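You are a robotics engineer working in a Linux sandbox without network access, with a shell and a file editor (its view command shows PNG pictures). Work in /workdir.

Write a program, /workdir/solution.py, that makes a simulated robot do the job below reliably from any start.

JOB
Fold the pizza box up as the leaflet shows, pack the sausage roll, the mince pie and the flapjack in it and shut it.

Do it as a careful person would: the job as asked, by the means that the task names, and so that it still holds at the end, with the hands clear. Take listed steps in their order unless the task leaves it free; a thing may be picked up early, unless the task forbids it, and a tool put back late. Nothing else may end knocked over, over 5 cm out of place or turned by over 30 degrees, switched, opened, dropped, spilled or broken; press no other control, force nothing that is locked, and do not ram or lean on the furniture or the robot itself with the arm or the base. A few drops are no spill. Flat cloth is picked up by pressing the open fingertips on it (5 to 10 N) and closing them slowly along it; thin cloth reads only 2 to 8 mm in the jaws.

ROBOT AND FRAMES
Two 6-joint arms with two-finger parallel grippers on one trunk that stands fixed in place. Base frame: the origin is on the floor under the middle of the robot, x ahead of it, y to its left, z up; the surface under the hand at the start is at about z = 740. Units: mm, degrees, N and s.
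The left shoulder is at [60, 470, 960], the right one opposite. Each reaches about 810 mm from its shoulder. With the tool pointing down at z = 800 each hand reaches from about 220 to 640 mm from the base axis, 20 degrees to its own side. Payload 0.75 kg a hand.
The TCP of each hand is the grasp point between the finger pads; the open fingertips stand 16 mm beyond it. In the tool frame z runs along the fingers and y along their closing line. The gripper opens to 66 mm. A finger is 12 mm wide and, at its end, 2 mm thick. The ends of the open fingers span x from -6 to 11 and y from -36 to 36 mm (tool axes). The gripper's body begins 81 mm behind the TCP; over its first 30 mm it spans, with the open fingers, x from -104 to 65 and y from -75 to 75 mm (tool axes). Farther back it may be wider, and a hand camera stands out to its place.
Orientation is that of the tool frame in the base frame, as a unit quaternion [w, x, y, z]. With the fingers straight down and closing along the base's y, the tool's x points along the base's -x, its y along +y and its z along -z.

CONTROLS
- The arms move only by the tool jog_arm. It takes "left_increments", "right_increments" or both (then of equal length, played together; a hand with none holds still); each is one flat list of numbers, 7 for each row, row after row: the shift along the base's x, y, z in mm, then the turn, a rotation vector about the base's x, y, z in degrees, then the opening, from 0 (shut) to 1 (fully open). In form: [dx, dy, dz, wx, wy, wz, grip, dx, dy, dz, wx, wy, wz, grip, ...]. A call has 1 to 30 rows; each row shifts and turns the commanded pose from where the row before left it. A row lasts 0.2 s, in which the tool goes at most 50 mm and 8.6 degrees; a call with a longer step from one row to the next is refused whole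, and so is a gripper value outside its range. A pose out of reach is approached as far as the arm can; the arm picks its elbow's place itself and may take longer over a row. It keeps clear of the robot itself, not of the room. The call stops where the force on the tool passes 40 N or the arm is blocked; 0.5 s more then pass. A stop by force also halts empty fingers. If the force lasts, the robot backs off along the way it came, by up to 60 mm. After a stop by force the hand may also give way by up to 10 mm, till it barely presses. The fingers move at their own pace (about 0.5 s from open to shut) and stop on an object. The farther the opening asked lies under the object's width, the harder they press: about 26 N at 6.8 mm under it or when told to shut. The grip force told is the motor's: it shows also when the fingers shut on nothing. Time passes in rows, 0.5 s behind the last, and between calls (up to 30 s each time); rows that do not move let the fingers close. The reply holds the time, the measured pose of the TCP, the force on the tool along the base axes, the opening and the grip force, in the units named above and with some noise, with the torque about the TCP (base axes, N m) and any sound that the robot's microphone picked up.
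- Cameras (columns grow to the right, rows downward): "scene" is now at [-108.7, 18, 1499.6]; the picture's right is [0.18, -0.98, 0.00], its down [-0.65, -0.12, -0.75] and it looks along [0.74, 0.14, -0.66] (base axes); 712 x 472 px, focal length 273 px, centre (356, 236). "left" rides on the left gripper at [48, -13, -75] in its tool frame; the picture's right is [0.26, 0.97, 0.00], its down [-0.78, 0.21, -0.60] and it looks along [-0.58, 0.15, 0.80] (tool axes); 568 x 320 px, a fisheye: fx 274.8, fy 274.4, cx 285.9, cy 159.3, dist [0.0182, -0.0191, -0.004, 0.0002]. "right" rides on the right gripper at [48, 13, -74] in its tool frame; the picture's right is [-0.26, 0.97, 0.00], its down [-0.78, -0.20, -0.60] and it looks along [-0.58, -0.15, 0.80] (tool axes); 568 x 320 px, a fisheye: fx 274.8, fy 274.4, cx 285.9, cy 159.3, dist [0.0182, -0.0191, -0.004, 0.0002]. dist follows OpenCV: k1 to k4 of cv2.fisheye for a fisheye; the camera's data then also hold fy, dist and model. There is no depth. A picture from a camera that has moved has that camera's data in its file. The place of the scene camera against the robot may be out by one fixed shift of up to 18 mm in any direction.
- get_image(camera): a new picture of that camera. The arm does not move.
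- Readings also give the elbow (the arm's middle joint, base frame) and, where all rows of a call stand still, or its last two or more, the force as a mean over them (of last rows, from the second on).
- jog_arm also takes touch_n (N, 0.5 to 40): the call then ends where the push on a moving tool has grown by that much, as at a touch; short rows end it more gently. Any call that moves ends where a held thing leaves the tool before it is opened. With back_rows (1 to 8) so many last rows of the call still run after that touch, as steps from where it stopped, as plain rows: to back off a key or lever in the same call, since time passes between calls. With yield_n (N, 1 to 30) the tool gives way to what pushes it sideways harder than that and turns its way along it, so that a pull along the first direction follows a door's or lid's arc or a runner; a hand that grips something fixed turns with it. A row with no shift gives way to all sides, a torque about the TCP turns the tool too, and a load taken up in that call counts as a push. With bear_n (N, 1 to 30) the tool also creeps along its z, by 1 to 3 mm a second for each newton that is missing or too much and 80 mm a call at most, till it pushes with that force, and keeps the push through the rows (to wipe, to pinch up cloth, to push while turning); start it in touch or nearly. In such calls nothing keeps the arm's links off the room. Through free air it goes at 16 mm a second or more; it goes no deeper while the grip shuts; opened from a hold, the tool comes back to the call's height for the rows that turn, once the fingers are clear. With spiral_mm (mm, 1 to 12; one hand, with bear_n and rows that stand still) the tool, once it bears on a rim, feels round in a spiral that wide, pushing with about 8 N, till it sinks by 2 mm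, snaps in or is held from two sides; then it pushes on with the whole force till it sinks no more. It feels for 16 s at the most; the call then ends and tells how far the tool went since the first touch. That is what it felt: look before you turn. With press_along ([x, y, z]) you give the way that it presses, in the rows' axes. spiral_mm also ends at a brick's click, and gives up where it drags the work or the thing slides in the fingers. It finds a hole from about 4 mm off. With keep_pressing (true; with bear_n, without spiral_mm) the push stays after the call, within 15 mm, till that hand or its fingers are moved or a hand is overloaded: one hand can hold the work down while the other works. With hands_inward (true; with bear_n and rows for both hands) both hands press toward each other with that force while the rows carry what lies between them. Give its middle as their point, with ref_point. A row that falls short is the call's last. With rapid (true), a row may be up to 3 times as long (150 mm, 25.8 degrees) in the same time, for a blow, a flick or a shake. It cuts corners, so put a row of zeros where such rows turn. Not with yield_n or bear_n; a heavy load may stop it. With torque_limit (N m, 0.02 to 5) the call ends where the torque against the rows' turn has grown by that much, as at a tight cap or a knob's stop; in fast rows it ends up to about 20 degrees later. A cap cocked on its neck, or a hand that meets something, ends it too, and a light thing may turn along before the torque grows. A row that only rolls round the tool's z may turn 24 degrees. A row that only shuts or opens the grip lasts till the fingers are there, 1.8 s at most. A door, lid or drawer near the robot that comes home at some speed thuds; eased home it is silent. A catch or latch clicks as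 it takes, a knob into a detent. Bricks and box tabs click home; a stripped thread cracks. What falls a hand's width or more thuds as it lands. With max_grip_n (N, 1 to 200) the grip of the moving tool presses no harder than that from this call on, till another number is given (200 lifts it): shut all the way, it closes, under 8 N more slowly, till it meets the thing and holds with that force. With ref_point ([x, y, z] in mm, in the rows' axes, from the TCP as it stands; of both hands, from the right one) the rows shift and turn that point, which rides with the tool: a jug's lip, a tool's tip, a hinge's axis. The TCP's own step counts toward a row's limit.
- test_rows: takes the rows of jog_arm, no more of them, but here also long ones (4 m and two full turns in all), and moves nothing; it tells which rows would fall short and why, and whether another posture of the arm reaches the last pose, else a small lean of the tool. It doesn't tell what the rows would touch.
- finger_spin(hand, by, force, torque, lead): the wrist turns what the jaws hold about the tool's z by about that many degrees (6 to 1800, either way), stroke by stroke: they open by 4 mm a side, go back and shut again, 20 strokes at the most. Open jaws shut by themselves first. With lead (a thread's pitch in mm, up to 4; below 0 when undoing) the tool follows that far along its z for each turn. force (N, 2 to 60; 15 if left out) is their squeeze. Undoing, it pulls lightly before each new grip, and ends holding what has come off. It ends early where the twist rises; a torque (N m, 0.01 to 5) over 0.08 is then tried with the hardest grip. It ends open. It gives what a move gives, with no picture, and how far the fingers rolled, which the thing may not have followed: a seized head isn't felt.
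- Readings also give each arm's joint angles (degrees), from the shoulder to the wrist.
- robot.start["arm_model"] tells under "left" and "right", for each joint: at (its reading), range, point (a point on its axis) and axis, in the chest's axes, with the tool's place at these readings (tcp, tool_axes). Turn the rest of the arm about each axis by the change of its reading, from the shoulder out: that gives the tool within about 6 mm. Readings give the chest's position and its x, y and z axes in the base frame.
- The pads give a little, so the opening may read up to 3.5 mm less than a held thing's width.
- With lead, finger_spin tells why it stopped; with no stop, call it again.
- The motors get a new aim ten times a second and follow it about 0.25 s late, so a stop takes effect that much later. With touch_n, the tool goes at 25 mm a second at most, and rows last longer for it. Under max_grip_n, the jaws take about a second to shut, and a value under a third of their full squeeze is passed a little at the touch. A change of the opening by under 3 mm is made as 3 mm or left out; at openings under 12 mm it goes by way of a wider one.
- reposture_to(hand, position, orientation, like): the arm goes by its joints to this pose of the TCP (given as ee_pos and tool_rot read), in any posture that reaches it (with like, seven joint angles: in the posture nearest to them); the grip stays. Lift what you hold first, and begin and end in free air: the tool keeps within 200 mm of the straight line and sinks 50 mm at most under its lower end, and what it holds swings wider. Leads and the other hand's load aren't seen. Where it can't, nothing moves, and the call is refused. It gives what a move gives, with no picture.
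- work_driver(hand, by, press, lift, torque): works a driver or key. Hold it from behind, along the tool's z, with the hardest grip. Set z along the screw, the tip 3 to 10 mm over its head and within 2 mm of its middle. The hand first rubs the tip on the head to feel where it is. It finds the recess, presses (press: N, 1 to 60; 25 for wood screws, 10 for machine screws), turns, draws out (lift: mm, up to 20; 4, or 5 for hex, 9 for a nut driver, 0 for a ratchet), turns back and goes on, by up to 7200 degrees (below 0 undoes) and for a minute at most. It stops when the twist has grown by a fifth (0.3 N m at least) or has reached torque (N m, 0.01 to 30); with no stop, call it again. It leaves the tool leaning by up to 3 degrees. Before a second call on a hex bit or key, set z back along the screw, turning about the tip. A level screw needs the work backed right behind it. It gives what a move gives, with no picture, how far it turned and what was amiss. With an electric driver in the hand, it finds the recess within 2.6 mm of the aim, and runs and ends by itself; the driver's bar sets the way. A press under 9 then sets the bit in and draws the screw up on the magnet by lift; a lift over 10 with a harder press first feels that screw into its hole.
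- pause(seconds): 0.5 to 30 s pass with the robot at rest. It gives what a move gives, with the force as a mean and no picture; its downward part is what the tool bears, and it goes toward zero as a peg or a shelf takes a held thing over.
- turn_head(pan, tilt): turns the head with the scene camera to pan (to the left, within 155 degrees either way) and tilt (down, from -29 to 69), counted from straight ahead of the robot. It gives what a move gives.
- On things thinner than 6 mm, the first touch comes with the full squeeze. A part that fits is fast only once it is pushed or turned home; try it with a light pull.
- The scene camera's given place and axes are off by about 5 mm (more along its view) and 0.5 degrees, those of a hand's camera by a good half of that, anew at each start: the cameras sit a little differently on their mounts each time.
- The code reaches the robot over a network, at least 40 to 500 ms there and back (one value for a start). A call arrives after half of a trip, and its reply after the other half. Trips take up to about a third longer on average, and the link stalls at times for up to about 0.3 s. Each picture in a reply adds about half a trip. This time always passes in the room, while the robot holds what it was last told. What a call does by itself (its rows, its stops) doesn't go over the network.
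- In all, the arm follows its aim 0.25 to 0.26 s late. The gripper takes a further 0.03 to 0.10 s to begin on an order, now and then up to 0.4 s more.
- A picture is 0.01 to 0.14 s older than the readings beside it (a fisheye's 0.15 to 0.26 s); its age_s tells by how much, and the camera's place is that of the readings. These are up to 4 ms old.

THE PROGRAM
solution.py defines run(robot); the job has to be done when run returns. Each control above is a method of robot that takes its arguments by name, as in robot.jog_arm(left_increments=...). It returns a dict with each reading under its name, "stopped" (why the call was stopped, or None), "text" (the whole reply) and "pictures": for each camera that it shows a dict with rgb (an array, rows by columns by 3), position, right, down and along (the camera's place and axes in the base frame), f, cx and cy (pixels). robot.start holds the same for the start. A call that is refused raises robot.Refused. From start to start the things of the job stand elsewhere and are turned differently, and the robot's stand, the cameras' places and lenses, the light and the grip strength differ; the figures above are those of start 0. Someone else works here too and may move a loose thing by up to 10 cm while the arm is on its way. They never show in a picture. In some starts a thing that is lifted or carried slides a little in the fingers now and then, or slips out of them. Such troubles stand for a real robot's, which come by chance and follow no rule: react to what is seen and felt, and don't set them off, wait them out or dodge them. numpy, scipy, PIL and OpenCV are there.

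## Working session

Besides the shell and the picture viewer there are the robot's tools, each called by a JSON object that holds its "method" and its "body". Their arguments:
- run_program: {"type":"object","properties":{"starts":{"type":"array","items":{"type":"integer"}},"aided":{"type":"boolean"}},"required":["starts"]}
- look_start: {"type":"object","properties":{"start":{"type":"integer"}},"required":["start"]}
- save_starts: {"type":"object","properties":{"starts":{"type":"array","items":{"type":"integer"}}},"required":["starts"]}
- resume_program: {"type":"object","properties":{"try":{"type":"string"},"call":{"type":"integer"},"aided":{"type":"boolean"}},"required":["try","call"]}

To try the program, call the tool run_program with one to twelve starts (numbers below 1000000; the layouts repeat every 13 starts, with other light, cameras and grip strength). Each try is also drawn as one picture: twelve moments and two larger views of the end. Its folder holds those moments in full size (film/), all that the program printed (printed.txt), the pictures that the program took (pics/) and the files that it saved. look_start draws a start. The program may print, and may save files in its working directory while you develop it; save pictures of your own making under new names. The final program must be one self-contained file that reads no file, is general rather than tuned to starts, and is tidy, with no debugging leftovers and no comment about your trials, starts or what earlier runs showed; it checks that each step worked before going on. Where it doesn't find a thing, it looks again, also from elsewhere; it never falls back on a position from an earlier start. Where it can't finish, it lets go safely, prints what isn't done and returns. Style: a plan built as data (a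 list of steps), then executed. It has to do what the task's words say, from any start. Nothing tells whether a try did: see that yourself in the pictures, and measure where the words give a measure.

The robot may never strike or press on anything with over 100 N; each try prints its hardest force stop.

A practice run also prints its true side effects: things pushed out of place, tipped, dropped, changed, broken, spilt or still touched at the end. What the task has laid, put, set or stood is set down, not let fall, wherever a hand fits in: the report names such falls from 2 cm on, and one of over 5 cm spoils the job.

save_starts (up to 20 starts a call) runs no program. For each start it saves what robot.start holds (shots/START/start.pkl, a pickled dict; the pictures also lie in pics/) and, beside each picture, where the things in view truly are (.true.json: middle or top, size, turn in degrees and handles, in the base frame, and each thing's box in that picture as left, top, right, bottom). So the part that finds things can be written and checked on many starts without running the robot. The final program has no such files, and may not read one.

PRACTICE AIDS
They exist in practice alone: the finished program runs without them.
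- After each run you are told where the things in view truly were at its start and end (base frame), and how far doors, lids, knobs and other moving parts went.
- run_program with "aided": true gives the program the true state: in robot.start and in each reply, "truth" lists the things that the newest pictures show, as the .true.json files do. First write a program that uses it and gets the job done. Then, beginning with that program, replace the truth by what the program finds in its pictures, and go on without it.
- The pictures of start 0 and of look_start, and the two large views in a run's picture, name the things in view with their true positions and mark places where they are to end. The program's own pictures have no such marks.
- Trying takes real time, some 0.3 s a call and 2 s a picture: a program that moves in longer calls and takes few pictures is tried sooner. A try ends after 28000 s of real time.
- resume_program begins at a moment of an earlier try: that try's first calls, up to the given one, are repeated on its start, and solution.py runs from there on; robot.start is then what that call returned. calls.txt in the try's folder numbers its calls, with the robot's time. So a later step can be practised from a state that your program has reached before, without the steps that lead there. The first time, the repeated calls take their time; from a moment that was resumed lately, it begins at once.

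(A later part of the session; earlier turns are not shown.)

```bash
cd /workdir; wc -l dev/*.py; cat dev/core.py
```

```text
   36 dev/cal1.py
  159 dev/core.py
  142 dev/core_old.py
  164 dev/core_v1.py
   35 dev/dry.py
   28 dev/dv.py
   78 dev/fit0.py
   23 dev/geo_truth.py
   10 dev/ident.py
   19 dev/ident2.py
   28 dev/kid.py
   19 dev/kid2.py
   12 dev/lg.py
   26 dev/lib0.py
   19 dev/mont.py
  591 dev/prim.py
   16 dev/reach.py
    8 dev/zoom.py
 1413 total
import numpy as np, pickle, cv2
from scipy.spatial.transform import Rotation as Rot
np.set_printoptions(precision=1,suppress=True,linewidth=170)
HANDS=('left','right')
X,Y,Z=np.eye(3)
SHOULDER={'left':np.array([60.,470,960]),'right':np.array([60.,-470,960])}
SIGN={'left':-1,'right':1}
QLO=np.array([-175,-104,2,-175,-105,-175.]);QHI=np.array([175,70,178,175,126,175.])
def vec(*a): return np.array(a,float)
def unit(a): a=np.asarray(a,float); return a/np.linalg.norm(a)
def rot(axis,deg): return Rot.from_rotvec(unit(axis)*np.radians(deg)).as_matrix()
def rotvec(R): return np.degrees(Rot.from_matrix(R).as_rotvec())
def from_rotvec(w): return Rot.from_rotvec(np.radians(w)).as_matrix()
def q2R(q): return Rot.from_quat([q[1],q[2],q[3],q[0]]).as_matrix()
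def tool(heading,lean=0,roll=0,spin=0):
    "fingers down, camera looking toward heading; lean tips the fingers toward heading, roll toward its left"
    return rot(Z,heading)@rot(X,roll)@rot(Y,-lean)@np.diag([-1.,1,-1])@rot(Z,spin)
def chain(h,q):
    s=SIGN[h];p=SHOULDER[h].copy();R=np.eye(3);P=[];A=[]
    for a,ax,off in zip(q,(s*Z,Y,Y,s*Z,Y,s*Z),((0,0,0),(59.55,0,300),(0,0,200),(0,0,100),(0,0,104.7),(0,0,95.05))):
        P.append(p);A.append(R@ax);R=R@rot(ax,a);p=p+R@np.array(off)
    return p,R,np.array(P),np.array(A)
def fk(h,q): return chain(h,q)[:2]
def jac(h,q):
    p,R,P,A=chain(h,q);return np.vstack([np.cross(A,p-P).T,A.T])
def ik(h,p,R,near=None):
    s=SIGN[h];w=p-199.75*R[:,2]-SHOULDER[h];a1=np.arctan2(w[1],w[0]);r=np.hypot(w[0],w[1]);D=np.hypot(r,w[2])
    L1=np.hypot(59.55,300);L2=300;off=np.arctan2(59.55,300)
    if D>L1+L2: return None
    e=np.arccos((D*D-L1*L1-L2*L2)/(2*L1*L2));q2=np.arctan2(r,w[2])-np.arctan2(L2*np.sin(e),L1+L2*np.cos(e))-off;q3=e+off
    M=(rot(Z,np.degrees(a1))@rot(Y,np.degrees(q2+q3))).T@R
    b=np.arccos(np.clip(M[2,2],-1,1));a=np.arctan2(M[1,2],M[0,2]);c=np.arctan2(M[2,1],-M[2,0])
    sols=[np.degrees([s*a1,q2,q3,s*a,b,s*c]),np.degrees([s*a1,q2,q3,s*(a+np.pi),-b,s*(c+np.pi)])]
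    sols=[(x+180)%360-180 for x in sols]
    if near is None: return sols[0]
    return min(sols,key=lambda x:np.abs(x-near).sum())
def joints(r,h): return np.delete(np.array(r[h+'_joint angles'],float),2)
def pose(r,h): return np.array(r[h+'_ee_pos'],float),q2R(r[h+'_tool_rot'])

import re
QUIET=['front wall','left side','right side','left front ear','right front ear']
MASS=(0,.8,.4,.3,.2,.6)
def gravity(h,q):
    p,R,P,A=chain(h,q);mid=np.vstack([(P[:-1]+P[1:])/2,P[5]])
    return np.array([sum(A[j]@np.cross(mid[k]-P[j],-9.81e-3*MASS[k]*Z) for k in range(j,6)) for j in range(6)])
def lag(h,q,way):
    g=gravity(h,q);sag=vec(0,.17,.16,0,0,0)*g;fr=vec(.17,0,0,.17,.2,.15)+vec(0,.12,.12,0,0,0)*np.abs(g)
    return sag-way*fr
OFF={'left':vec(0.7,2.7,-3.8,-4,3.2,1.7),'right':vec(-1.9,0.6,-1.3,2.4,3.1,-0.7)}
GIVE=vec(.7,.19,.2,.7,.6,.7)
class P:
    "waypoint in the box frame: middle of the fingertips, tool axes, opening in mm, push in N, least rows"
    def __init__(s,tip=None,R=None,w=None,F=None,n=1): s.tip,s.R,s.w,s.F,s.n=tip,R,w,F,n
class Arm:
    def __init__(s,h,r):
        s.h=h;s.off=OFF[h].copy();s.way=np.zeros(6);s.w=r[h+'_width'];s.F=np.zeros(3);s.fix=np.zeros(3)
        s.read(r);s.resync()
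    def resync(s):
        s.turn=s.q.copy();s.way*=0;s.cmd=fk(s.h,s.q-lag(s.h,s.q,s.way));s.aim=s.true();s.F=np.zeros(3)
    def read(s,r):
        j=joints(r,s.h);q=ik(s.h,*pose(r,s.h),j);s.q=j if q is None else q
    def true(s):
        p,R=fk(s.h,s.q+s.off);return p+16*R[:,2]+s.fix,R
    def command(s,tip,R,F):
        q=ik(s.h,tip-s.fix-16*R[:,2],R,s.turn+s.off)
        if q is None: raise SystemExit('UNREACHABLE %s %s'%(s.h,tip))
        _,_,Pj,A=chain(s.h,q);push=GIVE*(np.cross(A,tip-Pj)@F)/1000
        q=q-s.off;d=q-s.turn;mv=np.abs(d)>.08
        s.turn[mv]=q[mv];s.way[mv]=np.sign(d[mv])
        qc=q-lag(s.h,q,s.way)+push
        if (qc<QLO).any() or (qc>QHI).any(): print('  JOINT LIMIT',s.h,qc)
        return fk(s.h,qc)
class Bot:
    def __init__(s,robot):
        s.r=robot;s.last=robot.start;s.log=[];s.pics={};s.n=0;s.truth={}
        s.arm={h:Arm(h,s.last) for h in HANDS}
        s.note(s.last,'start',{});s.refresh()
    def note(s,r,name,kw):
        for t in r.get('truth',[]): s.truth[t['name']]=dict(t,t=s.n)
        s.log.append(dict(name=name,kw=kw,r=r,cmd={h:a.cmd for h,a in s.arm.items()},aim={h:a.aim for h,a in s.arm.items()}))
    def call(s,name,**kw):
        r=getattr(s.r,name)(**kw);s.n+=1
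        if 'left_ee_pos' in r:
            s.last=r
            for a in s.arm.values(): a.read(r)
        s.note(r,name,kw);return r
    def pic(s,cam,name=None):
        r=s.call('get_image',camera=cam);p=dict(r['pictures'][cam]);p['read']={k:v for k,v in s.last.items() if k not in('pictures','truth','text')};p['cam']=cam;p['truth']=dict(s.truth)
        s.pics['%03d_%s'%(s.n,name or cam)]=p;return p
    def sync(s,h,tip,R):
        a=s.arm[h];a.aim=(s.c+s.B@vec(*tip),s.B@R);a.F=np.zeros(3);a.cmd=a.command(*a.aim,a.F);q=Rot.from_matrix(a.cmd[1]).as_quat()
        s.call('reposture_to',hand=h,position=[float(x) for x in a.cmd[0]],orientation=[float(x) for x in (q[3],*q[:3])])
    def refresh(s):
        c,th=s.boxnow();s.c=vec(*c[:2],740);s.th=th;s.B=rot(Z,s.th)
    def boxnow(s):
        b=s.truth['pizza box'];c=vec(*b['centre']);y=b['yaw']%360-180
        for t in s.truth.values():
            if t['t']==b['t'] and t['name'] in('pizza box front wall','pizza box back wall'):
                y2=np.degrees(np.arctan2(t['axis'][1],t['axis'][0]));y=(y+y+((y2-y+90)%180-90))/2;break
        return c,y
    def rows(s,h,path,step,astep):
        a=s.arm[h];p0,R0=a.aim;w0=a.w;F0=a.F;out=[]
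        for wp in path:
            if wp.tip is not None and wp.tip[2]<0: raise SystemExit('BELOW TABLE %s'%(wp.tip,))
            R=R0 if wp.R is None else s.B@wp.R;p=p0 if wp.tip is None else s.c+s.B@vec(*wp.tip);w=w0 if wp.w is None else wp.w;F=F0 if wp.F is None else s.B@vec(*wp.F)
            t=rotvec(R@R0.T);d=p-p0
            n=max(wp.n,int(np.ceil(max((np.linalg.norm(d)+3*np.linalg.norm(F-F0))/step,np.linalg.norm(t)/astep))))
            for k in np.arange(1,n+1)/n: out.append((p0+d*k,from_rotvec(t*k)@R0,F0+(F-F0)*k,w0+(w-w0)*k))
            p0,R0,w0,F0=p,R,w,F
        return out
    def go(s,left=None,right=None,step=30,astep=6,tag=None,**kw):
        paths={h:s.rows(h,p if isinstance(p,list) else [p],step,astep) for h,p in (('left',left),('right',right)) if p is not None}
        n=max(map(len,paths.values()));stopped=None
        for h in paths: paths[h]+=[paths[h][-1]]*(n-len(paths[h]))
        for i in range(0,n,30):
            args={}
            for h,path in paths.items():
                a=s.arm[h];flat=[]
                for p,R,F,w in path[i:i+30]:
                    c=a.command(p,R,F);flat+=[*(c[0]-a.cmd[0]),*rotvec(c[1]@a.cmd[1].T),min(1,max(0,w/66))];a.cmd=c;a.aim=(p,R);a.w=w;a.F=F
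                args[h+'_increments']=[float(x) for x in flat]
            r=s.call('jog_arm',**args,**kw);stopped=r['stopped']
            extra=[l for l in r['text'].split('\n') if not l.startswith(('t:','left_','right_','chest','head pan','left joints allow','right joints allow','stops so far')) and l.strip()]
            if extra and 'as much as was asked' not in extra[0]: print('  #%d'%s.n,' / '.join(extra)[:300])
            if stopped or any('short' in e for e in extra):
                for h in paths: s.arm[h].resync()
                break
        if tag is not None:
            for h in paths: s.show(h,tag)
        return stopped
    def tip(s,h):
        p,R=s.arm[h].true();return s.B.T@(p-s.c),s.B.T@R
    def aim(s,h):
        p,R=s.arm[h].aim;return s.B.T@(p-s.c),s.B.T@R
    def show(s,h,tag=''):
        t,R=s.tip(h);r=s.last
        print('#%d'%s.n,tag,h[0],t,'e',t-s.aim(h)[0],'F',(s.B.T@vec(*r[h+'_force'])).round().astype(int),'w',r[h+'_width'],r[h+'_grasp_force'],s.angles())
    def now(s,name): return s.truth['pizza box '+name]['now']
    def angles(s):
        b=s.truth['pizza box'];t=b['t'];c,y=s.boxnow();d=s.B.T@(c-s.c)
        return 'box %.0f,%.0f,%.0f %+.0f° t%s '%(*d,y-s.th,b.get('tilt'))+' '.join('%s=%.0f'%(''.join(w[0] for w in n[10:].split()),v['now']) for n,v in sorted(s.truth.items()) if 'now' in v and v['t']==t and abs(v['now'])>=1 and not (n[10:] in QUIET and abs(v['now']-90)<3 or n[10:] in('wall top','inner wall','left back ear','right back ear') and QUIET))
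    def land(s,h,tip,R,w=None,F=6,tag=None):
        tip=vec(*tip);a=s.arm[h]
        s.go(**{h:[P(tip+40*Z,R,w,O),P(tip+8*Z,n=2),P(tip,n=2),P(F=(0,0,-F),n=2)]},tag=tag)
        dz=tip[2]-s.tip(h)[0][2];a.fix[2]+=dz;a.turn=ik(h,a.aim[0]-a.fix-16*a.aim[1][:,2],a.aim[1],a.turn+a.off)-a.off
        return dz
    def save(s):
        for e in s.log: e['r']={k:v for k,v in e['r'].items() if k!='pictures'}
        pickle.dump(dict(log=s.log,pics=s.pics),open('out.pkl','wb'))
O=(0,0,0)
def at(tip,R,toward,w=66):
    "middle of the fingertips when the finger on the side toward is at tip"
    return vec(*tip)-np.sign(R[:,1]@toward)*w/2*R[:,1]
def cs(a): return np.cos(np.radians(a)),np.sin(np.radians(a))
def run(robot):
    b=Bot(robot)
    try: exp(b)
    except SystemExit as e: print('EXIT',e)
    finally: b.save()
```

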